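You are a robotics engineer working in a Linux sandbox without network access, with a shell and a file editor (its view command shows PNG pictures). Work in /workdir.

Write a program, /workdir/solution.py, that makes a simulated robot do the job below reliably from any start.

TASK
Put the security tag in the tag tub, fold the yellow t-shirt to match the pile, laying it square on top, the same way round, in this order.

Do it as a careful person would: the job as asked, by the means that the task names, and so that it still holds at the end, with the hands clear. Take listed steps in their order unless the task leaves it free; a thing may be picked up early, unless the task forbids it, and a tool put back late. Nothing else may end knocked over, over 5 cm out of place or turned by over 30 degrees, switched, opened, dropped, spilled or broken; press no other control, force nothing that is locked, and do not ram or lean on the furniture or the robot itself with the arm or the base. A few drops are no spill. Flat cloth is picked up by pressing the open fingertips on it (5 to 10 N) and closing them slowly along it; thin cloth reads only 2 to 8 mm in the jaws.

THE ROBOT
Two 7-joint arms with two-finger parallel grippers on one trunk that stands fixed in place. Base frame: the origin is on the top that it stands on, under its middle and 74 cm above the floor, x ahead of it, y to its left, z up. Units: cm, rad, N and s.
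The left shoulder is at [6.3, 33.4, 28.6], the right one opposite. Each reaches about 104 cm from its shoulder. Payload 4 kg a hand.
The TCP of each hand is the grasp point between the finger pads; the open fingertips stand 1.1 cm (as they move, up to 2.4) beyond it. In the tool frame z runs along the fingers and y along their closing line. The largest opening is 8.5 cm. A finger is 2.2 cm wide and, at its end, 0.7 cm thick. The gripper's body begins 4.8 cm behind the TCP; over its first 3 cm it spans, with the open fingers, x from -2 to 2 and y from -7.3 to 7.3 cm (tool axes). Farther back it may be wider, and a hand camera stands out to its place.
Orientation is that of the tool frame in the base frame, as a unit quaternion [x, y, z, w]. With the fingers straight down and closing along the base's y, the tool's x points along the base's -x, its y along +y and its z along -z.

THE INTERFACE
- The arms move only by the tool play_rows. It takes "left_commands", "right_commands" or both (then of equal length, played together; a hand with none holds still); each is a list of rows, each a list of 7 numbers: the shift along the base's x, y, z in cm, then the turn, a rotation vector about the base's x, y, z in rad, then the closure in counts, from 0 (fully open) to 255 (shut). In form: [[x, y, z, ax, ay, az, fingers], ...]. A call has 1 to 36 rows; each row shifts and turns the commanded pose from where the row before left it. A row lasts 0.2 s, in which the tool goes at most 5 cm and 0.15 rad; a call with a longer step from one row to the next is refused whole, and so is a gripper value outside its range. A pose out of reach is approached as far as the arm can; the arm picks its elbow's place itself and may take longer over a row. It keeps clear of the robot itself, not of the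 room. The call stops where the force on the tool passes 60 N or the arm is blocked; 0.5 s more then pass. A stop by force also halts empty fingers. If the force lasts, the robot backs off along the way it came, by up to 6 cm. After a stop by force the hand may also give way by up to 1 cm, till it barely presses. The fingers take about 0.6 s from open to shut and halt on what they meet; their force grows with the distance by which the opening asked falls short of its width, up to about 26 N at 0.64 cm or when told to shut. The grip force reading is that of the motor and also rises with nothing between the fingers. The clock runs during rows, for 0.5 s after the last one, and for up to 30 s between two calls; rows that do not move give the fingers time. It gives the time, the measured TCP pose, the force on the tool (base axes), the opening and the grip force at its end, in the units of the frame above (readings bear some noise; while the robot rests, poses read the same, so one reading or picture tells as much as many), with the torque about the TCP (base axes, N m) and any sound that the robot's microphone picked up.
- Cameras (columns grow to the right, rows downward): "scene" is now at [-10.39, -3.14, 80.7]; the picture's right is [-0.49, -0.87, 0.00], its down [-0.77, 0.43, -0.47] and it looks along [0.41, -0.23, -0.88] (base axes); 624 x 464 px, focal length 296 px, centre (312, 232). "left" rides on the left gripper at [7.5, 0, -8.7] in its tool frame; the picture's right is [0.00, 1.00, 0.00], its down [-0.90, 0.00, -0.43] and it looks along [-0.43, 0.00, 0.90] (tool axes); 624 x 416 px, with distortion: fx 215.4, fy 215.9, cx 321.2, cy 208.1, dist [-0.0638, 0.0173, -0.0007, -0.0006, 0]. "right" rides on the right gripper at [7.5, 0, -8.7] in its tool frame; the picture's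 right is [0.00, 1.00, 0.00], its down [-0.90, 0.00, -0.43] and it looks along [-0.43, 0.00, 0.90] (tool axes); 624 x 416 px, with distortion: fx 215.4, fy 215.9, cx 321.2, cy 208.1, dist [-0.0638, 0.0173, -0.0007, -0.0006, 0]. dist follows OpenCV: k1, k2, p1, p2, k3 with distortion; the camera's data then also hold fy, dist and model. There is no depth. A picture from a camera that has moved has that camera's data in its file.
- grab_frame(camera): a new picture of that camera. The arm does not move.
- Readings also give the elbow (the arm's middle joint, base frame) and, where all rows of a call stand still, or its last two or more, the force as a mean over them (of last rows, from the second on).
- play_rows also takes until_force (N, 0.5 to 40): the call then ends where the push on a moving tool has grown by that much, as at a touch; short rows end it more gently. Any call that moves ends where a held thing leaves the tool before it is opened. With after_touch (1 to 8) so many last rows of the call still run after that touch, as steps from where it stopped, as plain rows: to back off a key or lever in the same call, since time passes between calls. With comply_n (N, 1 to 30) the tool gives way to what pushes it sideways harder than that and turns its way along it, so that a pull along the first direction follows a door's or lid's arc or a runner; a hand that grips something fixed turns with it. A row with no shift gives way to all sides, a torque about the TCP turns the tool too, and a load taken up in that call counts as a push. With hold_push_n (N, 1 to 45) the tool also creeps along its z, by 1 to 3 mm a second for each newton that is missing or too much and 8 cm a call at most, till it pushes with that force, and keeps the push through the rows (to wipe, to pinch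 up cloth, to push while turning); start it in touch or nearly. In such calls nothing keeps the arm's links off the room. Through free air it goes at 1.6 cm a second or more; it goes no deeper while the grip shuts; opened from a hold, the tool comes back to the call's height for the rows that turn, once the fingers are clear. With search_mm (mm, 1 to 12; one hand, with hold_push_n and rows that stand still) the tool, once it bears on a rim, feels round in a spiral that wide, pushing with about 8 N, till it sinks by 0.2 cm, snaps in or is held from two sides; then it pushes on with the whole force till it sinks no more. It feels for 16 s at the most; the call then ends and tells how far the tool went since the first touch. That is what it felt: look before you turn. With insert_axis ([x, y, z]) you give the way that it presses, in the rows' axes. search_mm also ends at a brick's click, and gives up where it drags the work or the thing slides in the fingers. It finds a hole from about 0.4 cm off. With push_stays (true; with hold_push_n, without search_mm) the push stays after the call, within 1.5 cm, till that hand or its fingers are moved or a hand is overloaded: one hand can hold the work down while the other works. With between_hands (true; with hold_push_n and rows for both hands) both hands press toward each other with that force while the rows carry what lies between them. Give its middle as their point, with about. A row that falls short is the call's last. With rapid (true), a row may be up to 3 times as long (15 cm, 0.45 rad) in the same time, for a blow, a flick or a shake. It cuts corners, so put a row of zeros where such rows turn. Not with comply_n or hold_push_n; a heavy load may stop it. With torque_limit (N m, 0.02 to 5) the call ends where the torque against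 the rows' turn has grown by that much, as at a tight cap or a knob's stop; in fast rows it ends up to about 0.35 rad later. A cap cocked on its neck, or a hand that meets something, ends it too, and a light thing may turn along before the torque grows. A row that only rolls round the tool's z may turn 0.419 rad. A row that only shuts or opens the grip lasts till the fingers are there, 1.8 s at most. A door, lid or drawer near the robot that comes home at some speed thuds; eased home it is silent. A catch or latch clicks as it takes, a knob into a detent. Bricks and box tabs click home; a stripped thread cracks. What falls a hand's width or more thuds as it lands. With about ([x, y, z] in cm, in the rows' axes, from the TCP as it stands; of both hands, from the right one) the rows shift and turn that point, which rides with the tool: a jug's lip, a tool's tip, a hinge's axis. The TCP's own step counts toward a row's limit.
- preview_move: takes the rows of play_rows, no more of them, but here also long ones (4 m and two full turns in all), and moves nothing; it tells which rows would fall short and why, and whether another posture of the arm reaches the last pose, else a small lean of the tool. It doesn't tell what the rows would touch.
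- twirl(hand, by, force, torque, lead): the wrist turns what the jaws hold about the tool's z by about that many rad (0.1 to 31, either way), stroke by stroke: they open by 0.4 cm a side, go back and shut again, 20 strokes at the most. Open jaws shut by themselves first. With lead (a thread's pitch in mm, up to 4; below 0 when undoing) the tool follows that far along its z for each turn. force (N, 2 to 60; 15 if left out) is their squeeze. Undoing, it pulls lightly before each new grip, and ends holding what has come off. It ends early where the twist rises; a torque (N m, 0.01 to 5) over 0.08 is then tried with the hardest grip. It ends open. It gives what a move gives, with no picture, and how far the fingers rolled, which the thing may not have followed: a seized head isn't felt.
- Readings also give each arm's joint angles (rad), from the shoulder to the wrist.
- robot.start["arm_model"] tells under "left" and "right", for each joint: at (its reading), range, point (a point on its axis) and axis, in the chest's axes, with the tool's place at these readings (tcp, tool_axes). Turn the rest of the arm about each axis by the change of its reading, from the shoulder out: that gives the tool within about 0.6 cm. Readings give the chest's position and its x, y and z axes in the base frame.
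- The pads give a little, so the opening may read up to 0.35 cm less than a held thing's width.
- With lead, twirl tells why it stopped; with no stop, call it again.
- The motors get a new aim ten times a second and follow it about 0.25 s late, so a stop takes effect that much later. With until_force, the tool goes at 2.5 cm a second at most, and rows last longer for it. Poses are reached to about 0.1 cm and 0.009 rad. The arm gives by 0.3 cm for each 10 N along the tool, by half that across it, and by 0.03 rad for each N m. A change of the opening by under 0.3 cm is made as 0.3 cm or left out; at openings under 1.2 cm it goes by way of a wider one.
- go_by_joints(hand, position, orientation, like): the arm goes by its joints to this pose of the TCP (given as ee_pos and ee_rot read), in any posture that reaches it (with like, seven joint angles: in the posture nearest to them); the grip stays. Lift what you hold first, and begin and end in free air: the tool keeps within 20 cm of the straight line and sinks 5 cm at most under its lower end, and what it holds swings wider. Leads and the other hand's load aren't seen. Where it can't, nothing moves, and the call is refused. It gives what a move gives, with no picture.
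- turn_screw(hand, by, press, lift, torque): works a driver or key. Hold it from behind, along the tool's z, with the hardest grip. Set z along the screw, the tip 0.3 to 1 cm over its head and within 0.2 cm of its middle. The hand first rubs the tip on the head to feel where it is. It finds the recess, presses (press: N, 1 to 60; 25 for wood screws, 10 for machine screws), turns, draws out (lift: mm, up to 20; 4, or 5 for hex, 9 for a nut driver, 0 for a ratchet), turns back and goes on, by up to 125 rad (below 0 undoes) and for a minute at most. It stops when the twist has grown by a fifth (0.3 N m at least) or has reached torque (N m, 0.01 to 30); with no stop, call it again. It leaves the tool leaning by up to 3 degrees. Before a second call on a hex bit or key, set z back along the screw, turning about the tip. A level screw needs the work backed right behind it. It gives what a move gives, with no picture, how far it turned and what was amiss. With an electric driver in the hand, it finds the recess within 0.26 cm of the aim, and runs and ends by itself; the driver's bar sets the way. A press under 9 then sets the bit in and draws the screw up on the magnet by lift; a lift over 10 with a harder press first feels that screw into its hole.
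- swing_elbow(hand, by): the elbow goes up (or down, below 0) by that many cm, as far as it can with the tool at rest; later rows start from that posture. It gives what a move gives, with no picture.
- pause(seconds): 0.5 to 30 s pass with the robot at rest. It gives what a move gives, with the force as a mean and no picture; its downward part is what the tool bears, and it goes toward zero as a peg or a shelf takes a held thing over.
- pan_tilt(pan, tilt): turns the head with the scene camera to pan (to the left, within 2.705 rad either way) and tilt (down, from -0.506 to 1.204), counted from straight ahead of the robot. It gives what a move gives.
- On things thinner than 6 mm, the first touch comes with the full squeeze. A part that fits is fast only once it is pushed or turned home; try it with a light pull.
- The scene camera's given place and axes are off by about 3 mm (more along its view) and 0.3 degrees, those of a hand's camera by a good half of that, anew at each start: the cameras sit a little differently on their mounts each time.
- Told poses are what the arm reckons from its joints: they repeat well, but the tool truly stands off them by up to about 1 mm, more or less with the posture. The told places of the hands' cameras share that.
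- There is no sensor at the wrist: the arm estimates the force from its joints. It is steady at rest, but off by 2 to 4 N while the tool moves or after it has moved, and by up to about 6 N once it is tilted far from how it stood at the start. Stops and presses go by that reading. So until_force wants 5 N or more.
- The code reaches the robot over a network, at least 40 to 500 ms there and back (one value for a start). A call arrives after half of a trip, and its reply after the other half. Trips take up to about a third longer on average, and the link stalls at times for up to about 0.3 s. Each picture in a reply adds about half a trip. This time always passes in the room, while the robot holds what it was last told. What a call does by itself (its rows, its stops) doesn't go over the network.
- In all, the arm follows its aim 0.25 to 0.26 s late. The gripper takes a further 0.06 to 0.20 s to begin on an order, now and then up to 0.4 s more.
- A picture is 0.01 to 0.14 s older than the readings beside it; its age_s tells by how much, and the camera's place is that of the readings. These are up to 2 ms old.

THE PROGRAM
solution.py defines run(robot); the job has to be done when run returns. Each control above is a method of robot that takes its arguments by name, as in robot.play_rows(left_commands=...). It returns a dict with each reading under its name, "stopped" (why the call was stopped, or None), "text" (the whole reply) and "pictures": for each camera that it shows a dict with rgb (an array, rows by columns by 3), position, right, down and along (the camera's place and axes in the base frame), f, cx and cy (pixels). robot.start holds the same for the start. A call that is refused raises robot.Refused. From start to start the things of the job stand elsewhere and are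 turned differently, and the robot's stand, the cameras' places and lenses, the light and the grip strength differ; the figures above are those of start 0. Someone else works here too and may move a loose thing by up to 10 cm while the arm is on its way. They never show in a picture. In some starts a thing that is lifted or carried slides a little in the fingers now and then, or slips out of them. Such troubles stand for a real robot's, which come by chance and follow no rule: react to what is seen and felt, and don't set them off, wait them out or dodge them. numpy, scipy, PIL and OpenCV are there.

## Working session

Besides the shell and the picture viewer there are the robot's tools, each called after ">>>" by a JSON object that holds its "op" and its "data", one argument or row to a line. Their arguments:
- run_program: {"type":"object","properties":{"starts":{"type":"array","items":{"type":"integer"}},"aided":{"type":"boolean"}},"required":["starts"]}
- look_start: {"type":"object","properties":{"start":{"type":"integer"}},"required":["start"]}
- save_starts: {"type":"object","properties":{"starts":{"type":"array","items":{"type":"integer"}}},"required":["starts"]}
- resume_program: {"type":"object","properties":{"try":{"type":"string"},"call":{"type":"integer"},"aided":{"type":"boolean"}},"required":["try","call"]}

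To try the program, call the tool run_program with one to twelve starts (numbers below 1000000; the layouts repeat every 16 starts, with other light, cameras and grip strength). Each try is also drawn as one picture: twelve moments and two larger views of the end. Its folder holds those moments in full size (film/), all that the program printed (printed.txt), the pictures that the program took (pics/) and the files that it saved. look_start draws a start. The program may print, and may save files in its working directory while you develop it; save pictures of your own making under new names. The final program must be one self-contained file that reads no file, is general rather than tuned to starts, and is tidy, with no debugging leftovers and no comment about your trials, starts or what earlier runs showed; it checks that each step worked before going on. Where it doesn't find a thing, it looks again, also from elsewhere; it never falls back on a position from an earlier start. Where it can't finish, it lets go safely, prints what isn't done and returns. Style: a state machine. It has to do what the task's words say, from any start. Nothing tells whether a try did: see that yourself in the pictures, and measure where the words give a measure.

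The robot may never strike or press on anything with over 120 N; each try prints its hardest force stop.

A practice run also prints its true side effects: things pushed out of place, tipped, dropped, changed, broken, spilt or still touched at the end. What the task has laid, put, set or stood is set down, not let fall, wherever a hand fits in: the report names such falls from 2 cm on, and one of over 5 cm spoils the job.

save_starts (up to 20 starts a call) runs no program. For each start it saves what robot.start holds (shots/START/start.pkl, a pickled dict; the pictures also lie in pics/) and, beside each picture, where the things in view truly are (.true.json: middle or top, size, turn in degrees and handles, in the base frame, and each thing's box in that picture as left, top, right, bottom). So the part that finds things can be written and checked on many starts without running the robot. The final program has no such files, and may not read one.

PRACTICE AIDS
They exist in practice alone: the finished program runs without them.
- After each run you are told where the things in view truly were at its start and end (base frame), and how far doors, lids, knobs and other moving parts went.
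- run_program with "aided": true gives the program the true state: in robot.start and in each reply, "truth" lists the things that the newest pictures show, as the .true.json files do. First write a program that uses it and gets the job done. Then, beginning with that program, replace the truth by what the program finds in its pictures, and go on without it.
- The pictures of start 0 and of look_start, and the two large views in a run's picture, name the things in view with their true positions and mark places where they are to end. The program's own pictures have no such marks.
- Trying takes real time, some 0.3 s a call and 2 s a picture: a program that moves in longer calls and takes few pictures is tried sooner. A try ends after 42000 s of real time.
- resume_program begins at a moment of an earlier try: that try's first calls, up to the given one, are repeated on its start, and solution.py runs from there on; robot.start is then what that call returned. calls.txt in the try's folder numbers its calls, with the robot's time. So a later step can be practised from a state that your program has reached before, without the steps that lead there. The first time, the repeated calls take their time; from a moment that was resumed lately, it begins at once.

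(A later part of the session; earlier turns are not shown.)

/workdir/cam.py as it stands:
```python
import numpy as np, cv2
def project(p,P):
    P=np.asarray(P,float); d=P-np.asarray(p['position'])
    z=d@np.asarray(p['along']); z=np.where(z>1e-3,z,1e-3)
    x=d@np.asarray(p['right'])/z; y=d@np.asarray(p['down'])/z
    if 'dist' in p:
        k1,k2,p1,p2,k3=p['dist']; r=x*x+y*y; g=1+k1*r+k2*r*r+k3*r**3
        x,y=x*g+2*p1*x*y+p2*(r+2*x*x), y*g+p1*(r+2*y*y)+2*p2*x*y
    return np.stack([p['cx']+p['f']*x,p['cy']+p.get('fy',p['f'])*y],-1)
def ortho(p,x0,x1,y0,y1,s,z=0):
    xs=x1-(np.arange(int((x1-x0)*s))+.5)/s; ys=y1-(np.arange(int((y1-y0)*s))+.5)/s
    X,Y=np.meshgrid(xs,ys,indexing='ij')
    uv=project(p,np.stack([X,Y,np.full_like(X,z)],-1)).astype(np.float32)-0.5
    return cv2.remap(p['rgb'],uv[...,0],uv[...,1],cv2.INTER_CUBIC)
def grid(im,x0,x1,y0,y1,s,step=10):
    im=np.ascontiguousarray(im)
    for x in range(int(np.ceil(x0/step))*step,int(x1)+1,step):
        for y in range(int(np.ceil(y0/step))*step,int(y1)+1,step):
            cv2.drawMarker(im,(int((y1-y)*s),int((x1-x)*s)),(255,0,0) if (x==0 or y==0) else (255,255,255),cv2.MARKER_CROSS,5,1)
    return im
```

View /workdir/v/o.png

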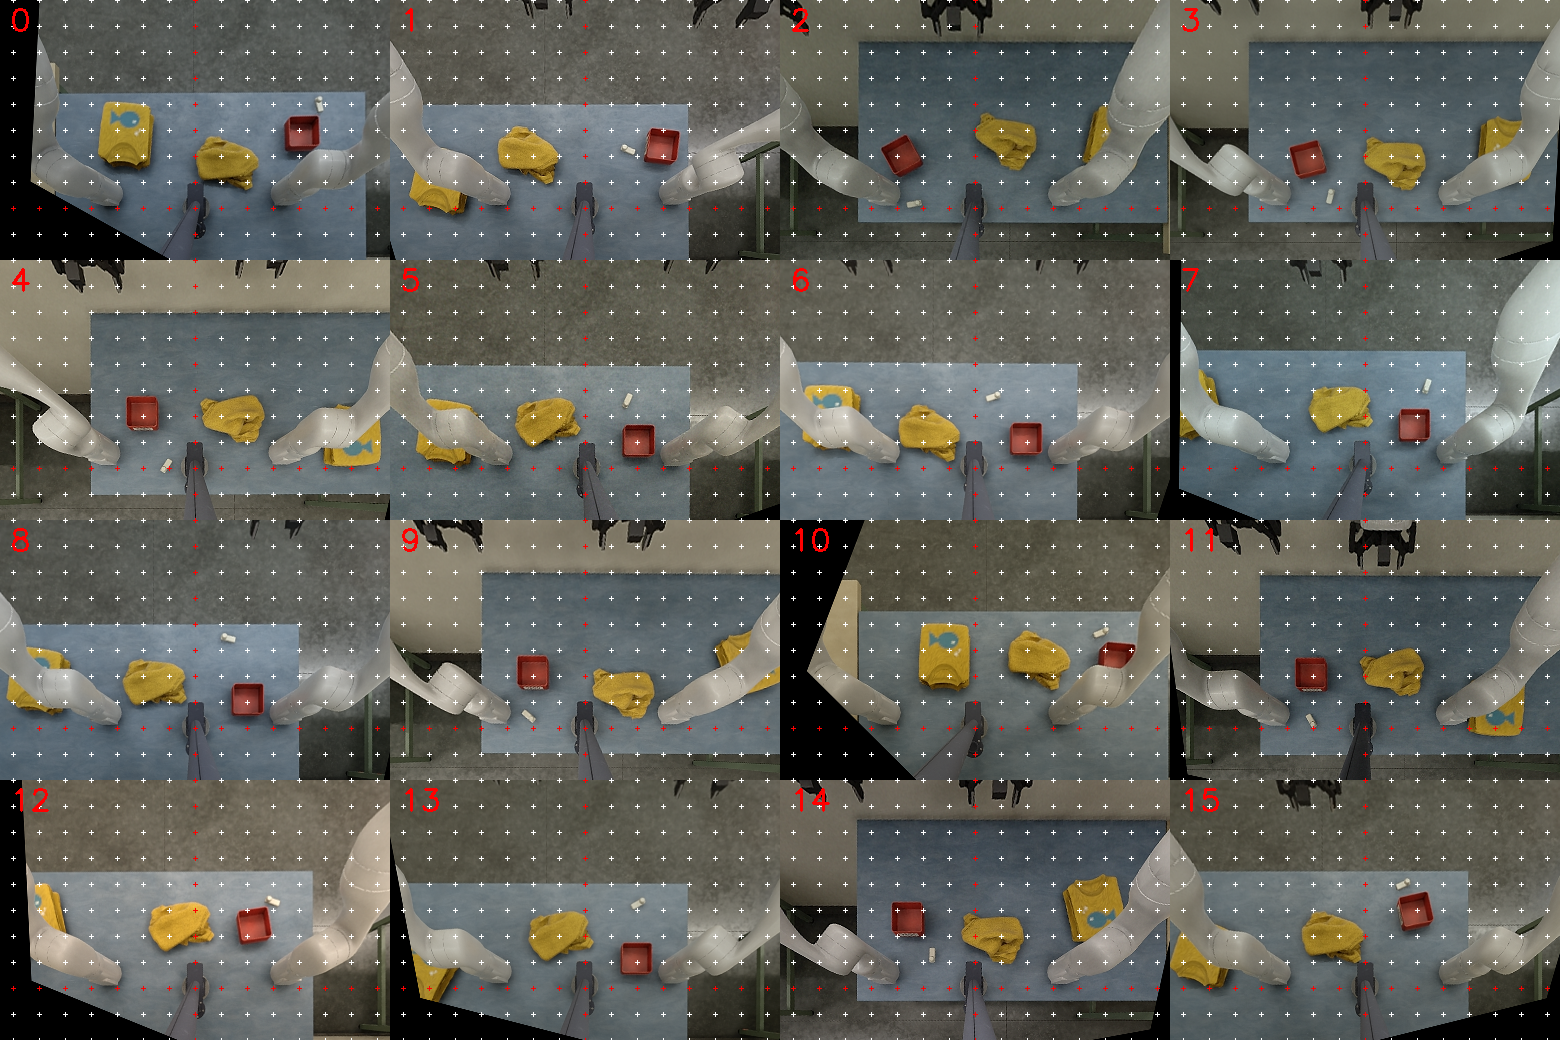

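```bash
cd /workdir; mkdir -p dev; cat > dev/lib0.py <<'E'
import numpy as np, cv2, time, pickle, json
from scipy.spatial.transform import Rotation as Rot

DOWN = Rot.from_quat([0, 1, 0, 0])
def down(yaw_deg=0.0):
    return Rot.from_euler('z', yaw_deg, degrees=True) * DOWN

class Bot:
    def __init__(s, robot):
        s.r = robot; s.last = robot.start; s.grip = {}
        for h in ('left','right'):
            s.grip[h] = 255 if s.last[h+'_grip_width'] < 1.5 else 0
        s.n = 0; s.log = []; s.t0=time.time()
    def note(s, rep, what=''):
        s.last = {**s.last, **rep}
        if rep.get('stopped'): print('STOPPED', what, rep['stopped'])
        return rep
    def pos(s, h): return np.array(s.last[h+'_ee_pos'], float)
    def rot(s, h): return Rot.from_quat(s.last[h+'_ee_rot'])
    def rows(s, h, pts, n_each):
        p, R = s.pos(h), s.rot(h); out = []
        for (q, Q, g), n in zip(pts, n_each):
            q = p if q is None else np.asarray(q, float); Q = R if Q is None else Q
            g0 = s.grip[h]; g = g0 if g is None else g
            d = (q-p)/n; w = (Q*R.inv()).as_rotvec()/n
            for i in range(n): out.append([*map(float,d), *map(float,w), int(round(g0+(g-g0)*(i+1)/n))])
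            p, R = q, Q; s.grip[h] = g
        return out
    def path(s, left=None, right=None, v=4.0, w=0.13, nmin=1, **kw):
        paths = {h: p for h, p in (('left', left), ('right', right)) if p is not None}
        m = len(next(iter(paths.values()))); ns = [nmin]*m if np.isscalar(nmin) else list(nmin)
        for h, pts in paths.items():
            pts = [tuple(x)+(None,)*(3-len(x)) for x in pts]; paths[h] = pts
            p, R = s.pos(h), s.rot(h)
            for i, (q, Q, g) in enumerate(pts):
                q = p if q is None else np.asarray(q, float); Q = R if Q is None else Q
                ns[i] = max(ns[i], int(np.ceil(np.linalg.norm(q-p)/v)), int(np.ceil((Q*R.inv()).magnitude()/w)))
                p, R = q, Q
        rows = {h: s.rows(h, pts, ns) for h, pts in paths.items()}
        N = sum(ns)
        for i in range(0, N, 36):
            t=time.time()
            rep = s.note(s.r.play_rows(**{h+'_commands': r[i:i+36] for h, r in rows.items()}, **kw))
            s.n += 1
            print(f'#{s.n} t={rep["t"]} real={time.time()-t:.1f}', *[f'{h[0]} {rep[h+"_ee_pos"]} F{rep[h+"_force"]} w{rep[h+"_grip_width"]} f{rep[h+"_finger_force"]}' for h in rows], list(rep.get('pictures',{})))
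            if rep.get('stopped'): break
        return rep
    def move(s, h, p=None, R=None, g=None, **kw):
        return s.path(**{h: [(p, R, g)]}, **kw)
    def pic(s, cam, name=None):
        t=time.time()
        rep = s.note(s.r.grab_frame(camera=cam)); s.n += 1
        p = rep['pictures'][cam]
        print(f'#{s.n} pic {cam} {name} real={time.time()-t:.1f}')
        for th in rep.get('truth', []) if isinstance(rep.get('truth'), list) else [rep.get('truth')]:
            if th and 'own_corners' in th: print('   ', {k: th[k] for k in th if k not in ('box','name')})
        if name: pickle.dump({**p, 'truth': rep.get('truth')}, open(name+'.pkl', 'wb')); cv2.imwrite(name+'.png', p['rgb'][:, :, ::-1])
        return p
    def head(s, pan, tilt):
        s.n += 1
        return s.note(s.r.pan_tilt(pan=pan, tilt=tilt))
    def truth(s, name):
        t = s.r.start['truth']; t = t['things'] if isinstance(t, dict) else t
        return [x for x in t if x['name'] == name and 'centre' in x][0]

def look_at(target, frm_dir, dist, yaw):
    """tool pose so that the hand camera looks at target from direction frm_dir"""
    a = -np.asarray(frm_dir, float); a /= np.linalg.norm(a)
    r = np.array([-np.sin(np.radians(yaw)), np.cos(np.radians(yaw)), 0]); r -= a*(r@a); r /= np.linalg.norm(r)
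    d = np.cross(a, r)
    C = np.array([[0,1,0],[-0.9022,0,-0.4313],[-0.4313,0,0.9022]]).T
    R = np.stack([r, d, a], 1) @ C.T
    cam = np.asarray(target) - a*dist
    return cam - R @ np.array([7.5, 0, -8.7]), Rot.from_matrix(R)
E
cat > dev/e1.py <<'E'
def run(robot):
    b = Bot(robot)
    print(robot.start['truth'])
    sh = b.truth('yellow t-shirt'); c = np.array(sh['centre'])
    rep = b.path(left=[((30,45,35), down(0))], right=[((c[0]+12,c[1],22), down(0))])
    print(rep['text'])
    b.pic('right','a1')
    b.move('right',(c[0]+4,c[1],16), down(0))
    b.pic('right','a2')
    b.move('right',(c[0]+4,c[1],16), down(90))
    b.pic('right','a3')
    b.move('right',(c[0]+4,c[1]-3,16), down(-90))
    b.pic('right','a4')
    b.move('right',(30,-45,25), down(0))
    b.pic('right','a5')
    rep=b.head(0,1.2)
    print(rep['text'], list(rep['pictures']))
    b.pic('scene','a6')
E
cat > mk.sh <<'E'
#!/bin/bash
cat dev/lib0.py dev/$1.py > solution.py
E
chmod +x mk.sh; ./mk.sh e1
```

```text
(no output)
```

>>> {"op": "run_program", "data": {
  "starts": [14],
  "aided": true
}}

```text
start 14: the program ran to its end; ended at 21 s after 12 calls; force stops 0; side effects: none; picture: runs/002_start14/film.png
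truly, at the start (base frame, cm): security tag middle [12.3, 15.7, 1.1], turned 179.0 degrees; tag tub top [24.9, 24.1, 0.4], turned -90.0 degrees; yellow t-shirt middle [19.3, -6.1, 2.8], its own corners (two of the hem, then the upper outer ends) [[24.4, -12.0, 0.2], [15.6, -8.1, 0.1], [25.8, -0.3, 0.1], [24.1, -4.5, 3.6]], the middle of its top edge [23.1, -3.7, 2.9], 22% lying open; tag tub middle [24.9, 24.1, 2.5], turned -90.0 degrees
truly, at the end (base frame, cm): security tag middle [12.3, 15.7, 1.1], turned 179.0 degrees; tag tub top [24.9, 24.1, 0.4], turned -90.0 degrees; yellow t-shirt middle [19.3, -6.1, 2.8], its own corners (two of the hem, then the upper outer ends) [[24.4, -12.0, 0.2], [15.6, -8.1, 0.1], [25.8, -0.3, 0.1], [24.1, -4.5, 3.6]], the middle of its top edge [23.1, -3.7, 2.9], 22% lying open; folded yellow t-shirt middle [28.7, -44.5, 5.2], turned -78.0 degrees; folded yellow t-shirt middle [29.3, -44.6, 3.1], turned -77.0 degrees; folded yellow t-shirt middle [29.8, -43.9, 1.0], turned -80.0 degrees; tag tub middle [24.9, 24.1, 2.5], turned -90.0 degrees
6, 15.98] F[0.7, 0.2, -0.8] w8.51 f0.1 []
#4 pic right a2 real=2.6
    {'centre': [19.3, -6.1, 2.8], 'corners': [[9.2, -14.4, 0.4], [25.0, -16.6, 1.7], [26.8, 3.4, 1.5], [16.6, 3.5, 4.3]], 'top_z': 7.9, 'own_corners': [[24.4, -12.0, 0.2], [15.6, -8.1, 0.1], [25.8, -0.3, 0.1], [24.1, -4.5, 3.6]], 'lies_open': 0.22, 'neck': [23.1, -3.7, 2.9]}
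#5 t=7.4 real=11.7 r [23.32, -6.16, 16.05] F[0.3, -0.1, -1.2] w8.51 f0.0 []
#6 pic right a3 real=2.8
    {'centre': [19.3, -6.1, 2.8], 'corners': [[9.2, -14.4, 0.4], [25.0, -16.6, 1.7], [26.8, 3.4, 1.5], [16.6, 3.5, 4.3]], 'top_z': 7.9, 'own_corners': [[24.4, -12.0, 0.2], [15.6, -8.1, 0.1], [25.8, -0.3, 0.1], [24.1, -4.5, 3.6]], 'lies_open': 0.22, 'neck': [23.1, -3.7, 2.9]}
#7 t=13.6 real=17.7 r [23.39, -9.17, 15.94] F[0.0, -0.4, -0.5] w8.51 f0.0 []
#8 pic right a4 real=3.1
    {'centre': [19.3, -6.1, 2.8], 'corners': [[9.2, -14.4, 0.4], [25.0, -16.6, 1.7], [26.8, 3.4, 1.5], [16.6, 3.5, 4.3]], 'top_z': 7.9, 'own_corners': [[24.4, -12.0, 0.2], [15.6, -8.1, 0.1], [25.8, -0.3, 0.1], [24.1, -4.5, 3.6]], 'lies_open': 0.22, 'neck': [23.1, -3.7, 2.9]}
#9 t=18.3 real=13.2 r [30.01, -45.03, 25.09] F[0.3, 0.7, -0.8] w8.51 f0.2 []
#10 pic right a5 real=2.1
    {'centre': [19.3, -6.1, 2.8], 'corners': [[9.2, -14.4, 0.4], [25.0, -16.6, 1.7], [26.8, 3.4, 1.5], [16.6, 3.5, 4.3]], 'top_z': 7.9, 'own_corners': [[24.4, -12.0, 0.2], [15.6, -8.1, 0.1], [25.8, -0.3, 0.1], [24.1, -4.5, 3.6]], 'lies_open': 0.22, 'neck': [23.1, -3.7, 2.9]}
t: 20.0
left_ee_pos: [29.95, 44.96, 35.0]
left_ee_rot: [-0.001, 1.0, 0.001, 0.0]
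left_force: [0.0, -0.6, 0.3]
left_ft_torque: [0.11, -0.1, 0.08]
left_grip_width: 8.51
left_finger_force: 0.0
left_joint angles: [-1.728, 0.618, -2.044, 1.794, 0.546, 1.649, 2.784]
left_elbow: [0.8, 56.41, 63.2]
right_ee_pos: [29.98, -44.98, 25.1]
right_ee_rot: [-0.002, 1.0, 0.003, 0.003]
right_force: [0.6, 0.6, -0.4]
right_ft_torque: [-0.12, 0.27, 0.01]
right_grip_width: 8.51
right_finger_force: 0.0
right_joint angles: [1.173, -0.407, 1.278, 2.107, 0.415, 1.185, 3.063]
right_elbow: [0.7, -48.18, 67.48]
chest position: [-0.0, -0.0, 28.58]
chest axes: [[1.0, 0.0, 0.0], [0.0, 1.0, 0.0], [0.0, 0.0, 1.0]]
head pan, tilt: [0.0, 1.201] []
#12 pic scene a6 real=2.9
    {'centre': [19.3, -6.1, 2.8], 'corners': [[9.2, -14.4, 0.4], [25.0, -16.6, 1.7], [26.8, 3.4, 1.5], [16.6, 3.5, 4.3]], 'top_z': 7.9, 'own_corners': [[24.4, -12.0, 0.2], [15.6, -8.1, 0.1], [25.8, -0.3, 0.1], [24.1, -4.5, 3.6]], 'lies_open': 0.22, 'neck': [23.1, -3.7, 2.9]}
```

```bash
cd /workdir; ls -R runs | head -60; head -c 3000 runs/002_start14/printed.txt; cat runs/002_start14/calls.txt | cut -c1-200; cat > mont.py <<'E'
import sys,cv2,numpy as np
def mont(files,out,cols=2,scale=1.0,label=True):
    ims=[]
    for f in files:
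        im=cv2.imread(f)
        if im is None: print('missing',f); continue
        if scale!=1: im=cv2.resize(im,None,fx=scale,fy=scale,interpolation=cv2.INTER_AREA if scale<1 else cv2.INTER_CUBIC)
        if label: cv2.putText(im,'/'.join(f.split('/')[-2:])[-28:-4],(4,14),0,0.45,(0,0,255),1)
        ims.append(im)
    H=max(i.shape[0] for i in ims);W=max(i.shape[1] for i in ims)
    rows=(len(ims)+cols-1)//cols
    o=np.zeros((rows*H,cols*W,3),np.uint8)
    for k,i in enumerate(ims): o[k//cols*H:k//cols*H+i.shape[0],k%cols*W:k%cols*W+i.shape[1]]=i
    cv2.imwrite(out,o)
if __name__=='__main__':
    mont(sys.argv[3:],'/workdir/v/m.png',int(sys.argv[1]),float(sys.argv[2]))
E
python3 mont.py 2 1 runs/002_start14/a?.png
```

```text
runs:
002_start14

runs/002_start14:
a1.pkl
a1.png
a2.pkl
a2.png
a3.pkl
a3.png
a4.pkl
a4.png
a5.pkl
a5.png
a6.pkl
a6.png
calls.txt
film
film.png
pics
printed.txt
solution.py

runs/002_start14/film:
00_0s.png
01_0s.png
02_7s.png
03_7s.png
04_14s.png
05_14s.png
06_20s.png
07_20s.png
08_20s.png
09_20s.png
10_21s.png
11_21s.png

runs/002_start14/pics:
000_left.json
000_left.png
000_right.json
000_right.png
000_scene.json
000_scene.png
002_right.json
002_right.png
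004_right.json
004_right.png
007_right.json
007_right.png
010_right.json
010_right.png
012_right.json
012_right.png
015_scene.json
015_scene.png
[{'name': 'security tag', 'centre': [12.3, 15.7, 1.1], 'size': [5.6, 2.2, 2.1], 'yaw': 179.0, 'tilt': 0, 'foot_top_z': [0.0, 2.1]}, {'name': 'tag tub', 'top': [24.9, 24.1, 0.4], 'size': [10.4, 10.4], 'yaw': -90.0}, {'name': 'yellow t-shirt', 'centre': [19.3, -6.1, 2.8], 'corners': [[9.2, -14.4, 0.4], [25.0, -16.6, 1.7], [26.8, 3.4, 1.5], [16.6, 3.5, 4.3]], 'top_z': 7.9, 'own_corners': [[24.4, -12.0, 0.2], [15.6, -8.1, 0.1], [25.8, -0.3, 0.1], [24.1, -4.5, 3.6]], 'lies_open': 0.22, 'neck': [23.1, -3.7, 2.9]}, {'name': 'tag tub', 'centre': [24.9, 24.1, 2.5], 'size': [11.0, 11.0, 5.0], 'yaw': -90.0, 'tilt': 0, 'foot_top_z': [0.0, 5.0]}]
#1 t=1.8 real=5.5 l [29.96, 45.0, 35.01] F[0.0, 0.4, 0.5] w8.51 f0.1 r [31.25, -6.1, 21.98] F[0.4, 0.4, -0.2] w8.51 f0.1 []
t: 1.8
left_ee_pos: [29.96, 45.0, 35.01]
left_ee_rot: [-0.002, 1.0, -0.001, 0.002]
left_force: [0.0, 0.4, 0.5]
left_ft_torque: [0.05, 0.0, 0.14]
left_grip_width: 8.51
left_finger_force: 0.1
left_joint angles: [-1.733, 0.621, -2.046, 1.794, 0.545, 1.646, 2.786]
left_elbow: [0.68, 56.49, 63.1]
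right_ee_pos: [31.25, -6.1, 21.98]
right_ee_rot: [-0.001, 1.0, 0.0, 0.0]
right_force: [0.4, 0.4, -0.2]
right_ft_torque: [0.0, 0.23, 0.08]
right_grip_width: 8.51
right_finger_force: 0.1
right_joint angles: [0.665, 0.251, -0.185, 1.874, 0.054, 1.019, 2.271]
right_elbow: [14.51, -27.01, 69.4]
left joints allow a turn about the tool's z of: [0.873, -6.283]
right joints allow a turn about the tool's z of: [6.283, -0.873]
chest position: [-0.0, -0.0, 28.58]
chest axes: [[1.0, 0.0001, 0.0], [-0.0001, 1.0, 0.0], [0.0, 0.0, 1.0]]
head pan, tilt: [0.178, 1.147]
#2 pic right a1 real=2.3
    {'centre': [19.3, -6.1, 2.8], 'corners': [[9.2, -14.4, 0.4], [25.0, -16.6, 1.7], [26.8, 3.4, 1.5], [16.6, 3.5, 4.3]], 'top_z': 7.9, 'own_corners': [[24.4, -12.0, 0.2], [15.6, -8.1, 0.1], [25.8, -0.3, 0.1], [24.1, -4.5, 3.6]], 'lies_open': 0.22, 'neck': [23.1, -3.7, 2.9]}
#3 t=3.6 real=4.2 r [23.28, -6.16, 15.98] F[0.7, 0.2, -0.8] w8.51 f0.1 []
#4 pic right a2 real=2.6
    {'centre': [19.3, -6.1, 2.8], 'corners': [[9.2, -14.4, 0.4], [25.0, -16.6, 1.7], [26.8, 3.4, 1.5], [16.6, 3.5, 4.3]], 'top_z': 7.9, 'own_corners': [[24.4, -12.0, 0.2], [15.6, -8.1, 0.1], [25.8, -0.3, 0.1], [24.1, -4.5, 3.6]], 'lies_open': 0.22, 'neck': [23.1, -3.7, 2.9]}
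#5 t=7.4 real=11.7 r [23.32, -6.16, 16.05] F[0.3, -0.1, -1.2] w8.51 f0.0 []
#6 pic right a3 real=2.8
    {'centre': [19.3, -6.1, 2.8], 'corners': [[9.2, -14.4, 0.4], [25.0, -16.6, 1.7], [26.8, 3.4, 1.5], [16.6, 3.5, 4.3]], 'top_z': 7.9, 'own_corners': [[24.4, -12.0, 0.2], [15.6, -8.1, 0.1], [25.8, -0.3, 0.1], [24.1, -4.5, 3.6]], 'lies_open': 0.22, 'neck': [23.1, -3.7, 2.9]}
#7 t=13.6 real=17.7 r [23.39, -9.17, 15.94] F[0.0, -0.4, -0.5] w8.51 f0.0 []
#8 pic right a4 real=3.1
    {'centre': [19.3, -6.1, 2.8], 'corners': [[9.2, -14.4, 0.4], [25.0, -16.6, 1.7], [26.8, 3.4, 1.5], [16.6, 3.5, 4.3]], 'top_z': 7.9, 'own_corners': [[24.4, -12.0, 0.2], [15.6, -8.1, 0.1], [25.8, -0.3, 0.1], [24.1, -4.5, 3.6]]1 1.8 s play_rows
2 2.0 s grab_frame
3 3.6 s play_rows
4 3.8 s grab_frame
5 7.4 s play_rows
6 7.6 s grab_frame
7 13.6 s play_rows
8 13.8 s grab_frame
9 18.3 s play_rows
10 18.5 s grab_frame
11 20.0 s pan_tilt
12 20.4 s grab_frame
```

View /workdir/v/m.png

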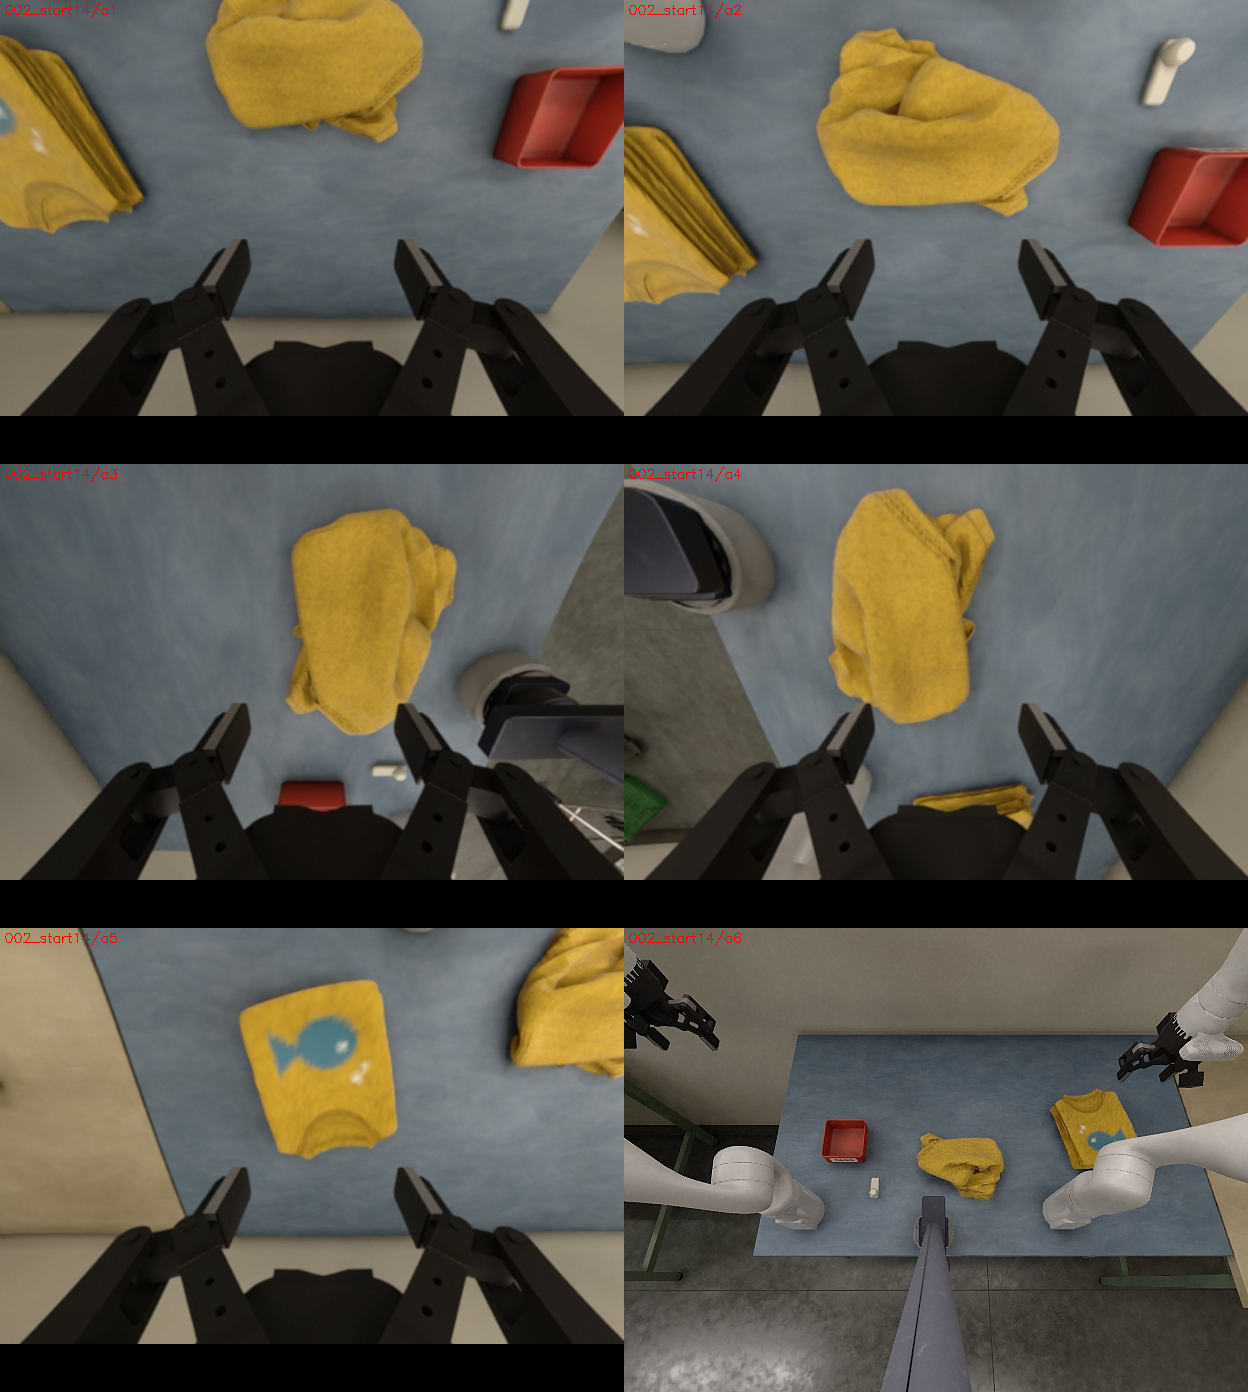

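```bash
cd /workdir; python3 -c "
import pickle,numpy as np,cv2
from cam import *
ims=[]
for n,z in (('a1',1),('a2',1),('a3',1),('a4',1)):
    p=pickle.load(open(f'runs/002_start14/{n}.pkl','rb'))
    im=grid(ortho(p,5,35,-22,10,18,z),5,35,-22,10,18,5)[:,:,::-1].copy()
    t=[t for t in p['truth'] if 'own_corners' in t][0]
    for i,c in enumerate(t['own_corners']+[t['neck']]):
        cv2.putText(im,str(i),(int((10-c[1])*18),int((35-c[0])*18)),0,.6,(255,0,0),2)
    ims.append(im)
cv2.imwrite('v/m.png',np.vstack([np.hstack(ims[:2]),np.hstack(ims[2:])]))
"
```

```text
(no output)
```

View /workdir/v/m.png

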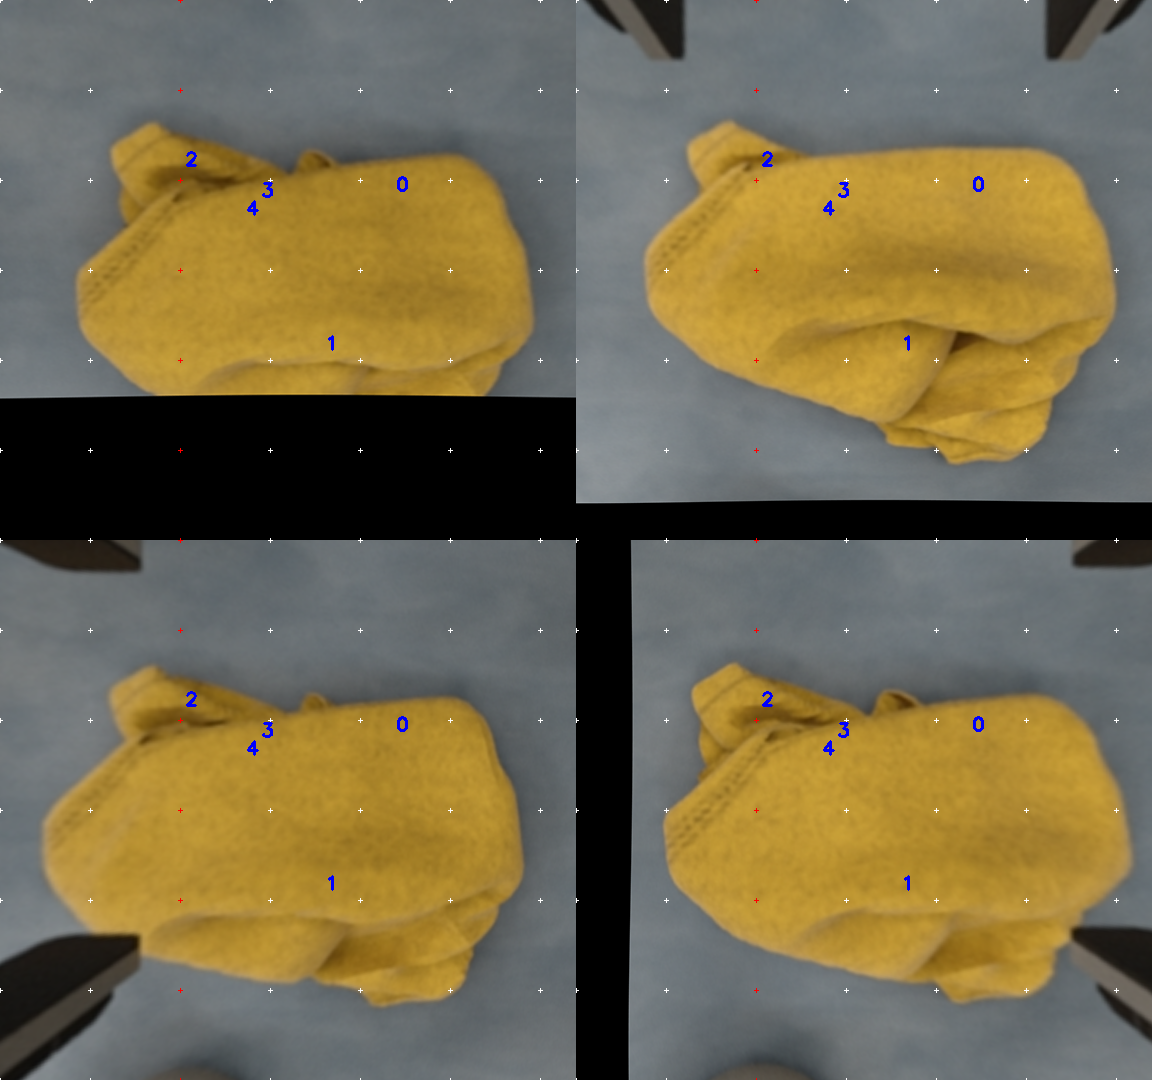

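```bash
cd /workdir; cat > dev/e2.py <<'E'
def run(robot):
    b = Bot(robot)
    b.path(left=[((26.6,2.0,12), down(60), 100),((26.6,2.0,4), down(60), 100)], right=[((35,-35,30), down(0)),(None,)])
    b.move('left',(26.6,2.0,1.0),until_force=6,v=0.5)
    b.pic('left','a0')
    b.move('left',g=255,nmin=8,hold_push_n=7)
    b.pic('left','a1')
    b.move('left',(26.6,2.0,20),v=2.5)
    b.head(0,0.9)
    b.pic('scene','a2')
    b.move('left',(35,2.0,58),Rot.from_euler('x',-60,degrees=True)*down(60),v=3)
    b.pic('scene','a3')
    b.head(0,0.6)
    b.pic('scene','a4')
E
./mk.sh e2
```

```text
(no output)
```

>>> {"op": "run_program", "data": {
  "starts": [14],
  "aided": true
}}

```text
start 14: the program ran to its end; ended at 20 s after 12 calls; force stops 0; side effects: kid tee is still touched; picture: runs/003_start14/film.png
truly, at the start (base frame, cm): security tag middle [12.3, 15.7, 1.1], turned 179.0 degrees; tag tub top [24.9, 24.1, 0.4], turned -90.0 degrees; yellow t-shirt middle [19.3, -6.1, 2.8], its own corners (two of the hem, then the upper outer ends) [[24.4, -12.0, 0.2], [15.6, -8.1, 0.1], [25.8, -0.3, 0.1], [24.1, -4.5, 3.6]], the middle of its top edge [23.1, -3.7, 2.9], 22% lying open; tag tub middle [24.9, 24.1, 2.5], turned -90.0 degrees
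truly, at the end (base frame, cm): security tag middle [12.3, 15.7, 1.1], turned 179.0 degrees; tag tub top [24.9, 24.1, 0.4], turned -90.0 degrees; yellow t-shirt middle [33.7, 0.3, 36.8], its own corners (two of the hem, then the upper outer ends) [[38.2, -4.1, 16.1], [38.5, -2.5, 32.5], [34.4, -1.9, 57.8], [33.2, 6.4, 15.7]], the middle of its top edge [31.3, -5.7, 36.6], 10% lying open; folded yellow t-shirt middle [28.7, -44.5, 5.2], turned -78.0 degrees; folded yellow t-shirt middle [29.3, -44.6, 3.1], turned -77.0 degrees; folded yellow t-shirt middle [29.8, -43.9, 1.0], turned -80.0 degrees
#1 t=4.5 real=24.1 l [26.62, 2.0, 3.94] F[0.2, 0.9, 0.6] w5.17 f0.0 r [34.99, -34.97, 30.02] F[1.0, 0.7, -0.6] w8.51 f0.0 []
STOPPED  stopped in row 6 (left hand): the force on the tool changed by as much as was asked; the commanded pose now lies on the row's line, as far along as the tool got
#2 t=6.3 real=51.1 l [26.63, 2.07, 2.23] F[0.2, -0.8, 3.5] w5.19 f0.3 []
#3 pic left a0 real=13.1
    {'centre': [19.3, -6.1, 2.8], 'corners': [[9.2, -14.4, 0.4], [25.0, -16.6, 1.7], [26.8, 3.4, 1.6], [16.6, 3.5, 4.3]], 'top_z': 7.9, 'own_corners': [[24.4, -12.0, 0.2], [15.6, -8.1, 0.1], [25.9, -0.3, 0.1], [24.1, -4.5, 3.6]], 'lies_open': 0.22, 'neck': [23.1, -3.6, 2.9]}
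#4 t=9.8 real=70.9 l [26.63, 1.98, 2.58] F[-0.5, -0.8, 5.4] w0.24 f39.0 []
#5 pic left a1 real=7.0
    {'centre': [19.6, -6.1, 2.9], 'corners': [[9.2, -14.2, 0.4], [26.0, -16.0, 1.6], [27.1, 3.0, 2.5], [17.2, 3.5, 4.2]], 'top_z': 7.9, 'own_corners': [[24.4, -12.0, 0.2], [15.6, -8.1, 0.1], [25.4, -0.8, 0.1], [24.4, -4.8, 3.8]], 'lies_open': 0.21, 'neck': [23.4, -3.9, 3.0]}
#6 t=12.5 real=55.8 l [26.64, 2.05, 19.83] F[-0.6, -0.8, 0.0] w0.24 f38.9 []
#8 pic scene a2 real=16.9
    {'centre': [20.9, -4.2, 5.7], 'corners': [[12.5, 1.0, 3.4], [18.3, -14.8, 2.4], [26.6, -14.1, 2.0], [27.1, 3.1, 19.7]], 'top_z': 20.6, 'own_corners': [[27.5, -11.3, 0.2], [20.1, -2.7, 0.1], [26.7, 0.3, 16.1], [17.2, -9.0, 3.6]], 'lies_open': 0.19, 'neck': [21.7, -9.1, 5.9]}
#9 t=18.0 real=112.4 l [35.05, 2.06, 58.02] F[-0.4, 0.7, -1.1] w0.24 f38.6 []
#10 pic scene a3 real=7.1
    {'centre': [33.8, 0.4, 36.8], 'corners': [[28.6, 4.9, 18.5], [34.1, -9.6, 41.4], [41.7, -1.9, 16.7], [35.4, 7.5, 18.8]], 'top_z': 59.7, 'own_corners': [[40.7, -1.4, 16.3], [39.7, 0.1, 32.5], [34.9, -1.8, 57.5], [30.6, 5.8, 15.7]], 'lies_open': 0.1, 'neck': [33.6, -6.3, 36.8]}
#12 pic scene a4 real=5.8
    {'centre': [33.6, 0.4, 36.8], 'corners': [[29.6, -5.7, 31.4], [32.8, -9.0, 40.9], [37.8, 6.2, 18.8], [31.2, 7.0, 17.5]], 'top_z': 59.6, 'own_corners': [[38.4, -3.4, 16.1], [38.6, -2.0, 32.4], [34.4, -1.9, 57.8], [32.8, 6.5, 15.7]], 'lies_open': 0.1, 'neck': [31.4, -5.7, 36.6]}
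```

```bash
cd /workdir; python3 mont.py 2 1 runs/003_start14/a?.png runs/003_start14/film/11*
```

```text
(no output)
```

View /workdir/v/m.png

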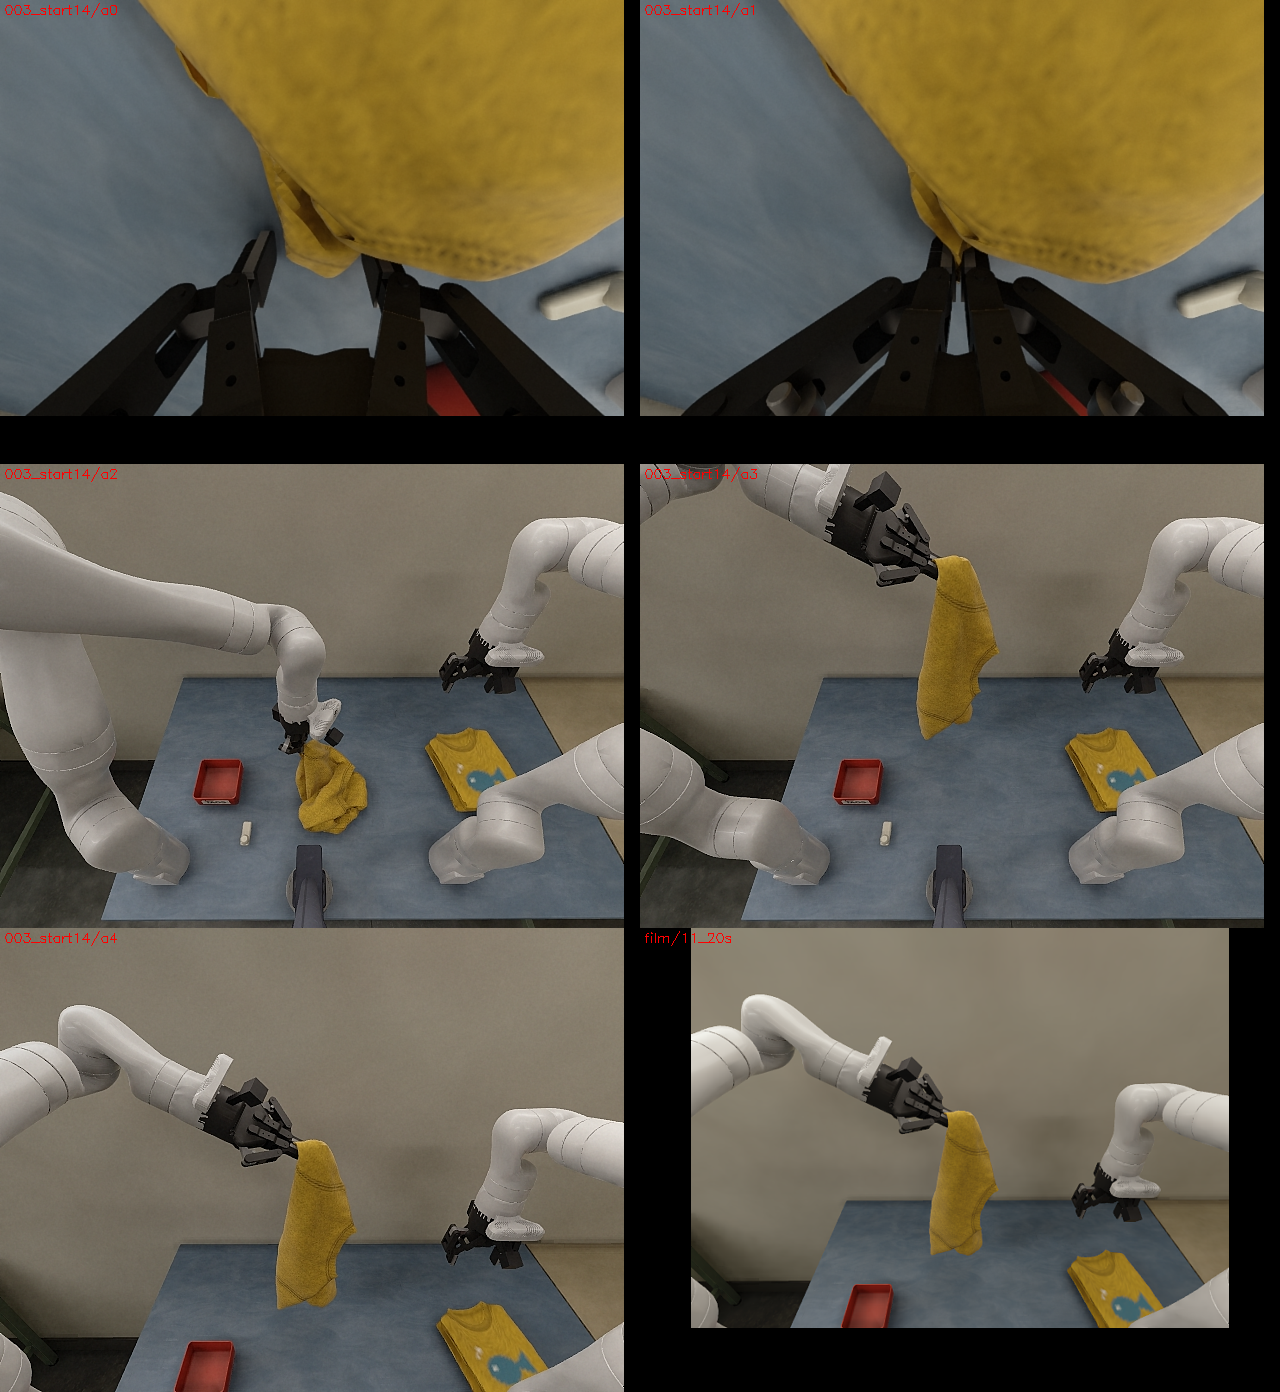

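```bash
cd /workdir; cat > dev/lib0.py <<'E'
import numpy as np, cv2, time, pickle, json
from scipy.spatial.transform import Rotation as Rot

DOWN = Rot.from_quat([0, 1, 0, 0])
SHOULDER = {'left': np.array([6.0, 33.0]), 'right': np.array([6.0, -33.0])}
def wrap(a): return (a + 180.0) % 360.0 - 180.0
def unit(deg): return np.array([np.cos(np.radians(deg)), np.sin(np.radians(deg))])
def azim(v): return float(np.degrees(np.arctan2(v[1], v[0])))
def orient(yaw, lean=(0, 0)):
    """lean: horizontal vector (deg) toward which the fingers point"""
    return Rot.from_rotvec(np.radians([lean[1], -lean[0], 0])) * Rot.from_euler('z', yaw, degrees=True) * DOWN
def split(R):
    z = R.apply([0, 0, 1]); a = np.degrees(np.arccos(np.clip(-z[2], -1, 1))); n = np.hypot(z[0], z[1])
    lean = z[:2] / n * a if n > 1e-9 else np.zeros(2)
    M = Rot.from_rotvec(np.radians([lean[1], -lean[0], 0])).inv() * R * DOWN.inv()
    return float(np.degrees(M.as_rotvec()[2])), lean

class W:
    def __init__(s, p=None, yaw=None, lean=None, g=None, z=None, d=None):
        s.p, s.yaw, s.lean, s.g, s.z, s.d = p, yaw, lean, g, z, d

class Bot:
    def __init__(s, robot):
        s.r = robot; s.last = dict(robot.start); s.grip = {}
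        for h in ('left','right'):
            w = s.last[h+'_grip_width']
            s.grip[h] = 255 if s.last[h+'_finger_force'] > 15 else int(np.clip(np.interp(w, [0, 5.17, 8.5], [228, 100, 0]), 0, 255))
        s.n = 0
    def note(s, rep, what=''):
        s.last = {**s.last, **rep}
        if rep.get('stopped'): print('STOPPED', what, rep['stopped'][:150])
        return rep
    def pos(s, h): return np.array(s.last[h+'_ee_pos'], float)
    def rot(s, h): return Rot.from_quat(s.last[h+'_ee_rot'])
    def neutral(s, h, p):
        a = azim(np.asarray(p)[:2] - SHOULDER[h])
        return a + 180.0
    def state(s, h):
        yaw, lean = split(s.rot(h)); p = s.pos(h)
        q7 = np.degrees(s.last[h+'_joint angles'][6])
        guess = s.neutral(h, p) + (-q7 if h == 'left' else q7)
        return np.array([*p, guess + wrap(yaw - guess), *lean, s.grip[h]])
    def best_yaw(s, h, p, yaw):
        n = s.neutral(h, p); return n + wrap(2*(yaw - n))/2
    def targets(s, h, pts):
        cur = s.state(h); out = [cur]
        for w in pts:
            t = out[-1].copy()
            if w.p is not None: t[:len(w.p)] = w.p
            if w.z is not None: t[2] = w.z
            if w.d is not None: t[:3] += w.d
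            if w.yaw is not None: n = s.neutral(h, t); t[3] = n + wrap(w.yaw - n)
            if w.lean is not None: t[4:6] = w.lean
            if w.g is not None: t[6] = w.g
            out.append(t)
        return out
    def path(s, left=None, right=None, v=4.5, w=0.14, n=1, **kw):
        T = {h: s.targets(h, p if isinstance(p, list) else [p]) for h, p in (('left', left), ('right', right)) if p is not None}
        m = max(len(t) for t in T.values()) - 1
        for t in T.values(): t += [t[-1]]*(m+1-len(t))
        ns = [n]*m if np.isscalar(n) else list(n)
        for t in T.values():
            for i in range(m):
                d = t[i+1]-t[i]; flat = np.linalg.norm(t[i][4:6]) < 2 and np.linalg.norm(t[i+1][4:6]) < 2
                ns[i] = max(ns[i], int(np.ceil(np.linalg.norm(d[:3])/v - 1e-6)), int(np.ceil(np.radians(abs(d[3]) + np.linalg.norm(d[4:6]))/w)))
        rows = {}
        for h, t in T.items():
            S = [t[0]] + [t[i] + (t[i+1]-t[i])*(k+1)/ns[i] for i in range(m) for k in range(ns[i])]
            Rs = [orient(x[3], x[4:6]) for x in S]
            rows[h] = [[*map(float, S[k+1][:3]-S[k][:3]), *map(float, (Rs[k+1]*Rs[k].inv()).as_rotvec()), int(round(S[k+1][6]))] for k in range(len(S)-1)]
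            s.grip[h] = t[-1][6]
        for i in range(0, sum(ns), 36):
            rep = s.play({h: r[i:i+36] for h, r in rows.items()}, **kw)
            if rep.get('stopped'): break
        return rep
    def play(s, rows, **kw):
        t=time.time()
        rep = s.note(s.r.play_rows(**{h+'_commands': r for h, r in rows.items()}, **kw)); s.n += 1
        print(f'#{s.n} t={rep["t"]} rows={len(next(iter(rows.values())))} real={time.time()-t:.0f}', *[f'{h[0]} {rep[h+"_ee_pos"]} {np.round(s.state(h)[3:6]).tolist()} F{rep[h+"_force"]} w{rep[h+"_grip_width"]}' for h in rows])
        s.show(rep)
        return rep
    def go(s, h, *pts, **kw):
        return s.path(**{h: list(pts)}, **kw)
    def show(s, rep):
        for th in rep.get('truth') or []:
            if 'own_corners' in th:
                if th['own_corners'] != getattr(s, 'sh', {}).get('own_corners'):
                    print('     hem', th['own_corners'][:2], 'slv', th['own_corners'][2:], 'neck', th['neck'], 'top', th['top_z'], 'open', th['lies_open'])
                s.sh = th
    def pic(s, cam, name=None):
        rep = s.note(s.r.grab_frame(camera=cam)); s.n += 1
        p = rep['pictures'][cam]
        print(f'#{s.n} pic {cam} {name}'); s.show(rep)
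        if name: pickle.dump({**p, 'truth': rep.get('truth')}, open(name+'.pkl', 'wb')); cv2.imwrite(name+'.png', p['rgb'][:, :, ::-1])
        return p
    def head(s, pan, tilt):
        s.n += 1
        return s.note(s.r.pan_tilt(pan=pan, tilt=tilt))
    def pause(s, t):
        s.n += 1
        rep = s.note(s.r.pause(seconds=t)); s.show(rep)
        return rep
    def truth(s, name):
        return [x for x in s.r.start['truth'] if x['name'] == name and 'centre' in x][0]
E
cat > dev/e3.py <<'E'
def run(robot):
    b = Bot(robot)
    b.path(left=[W((27,2,30)), W((30,2,52))], right=[W((35,-35,30),yaw=-45), W((30,-32,28),yaw=-90)], v=4)
    b.pause(1.0)
    b.pic('right','a0')
    b.pic('scene','a1')
    c = np.array(b.sh['own_corners']); low = c[:2][np.argmin(c[:2,2])]
    a = azim(c[3]-low)
    tw = wrap(2*(0-a))/2
    print('twist', tw)
    y0 = b.state('left')[3]
    if y0+tw < -20: tw += 180
    b.go('left', W((30,0,52), yaw=y0+tw), W(), n=[4,5])
    b.pic('right','a2')
    b.go('left', W((30,2,44)), W((30,12,34)), W((30,24,24)), v=3)
    b.pic('scene','a3')
    b.go('right', W((30,-4,22),yaw=-180))
    b.pic('right','a4')
E
./mk.sh e3
```

```text
(no output)
```

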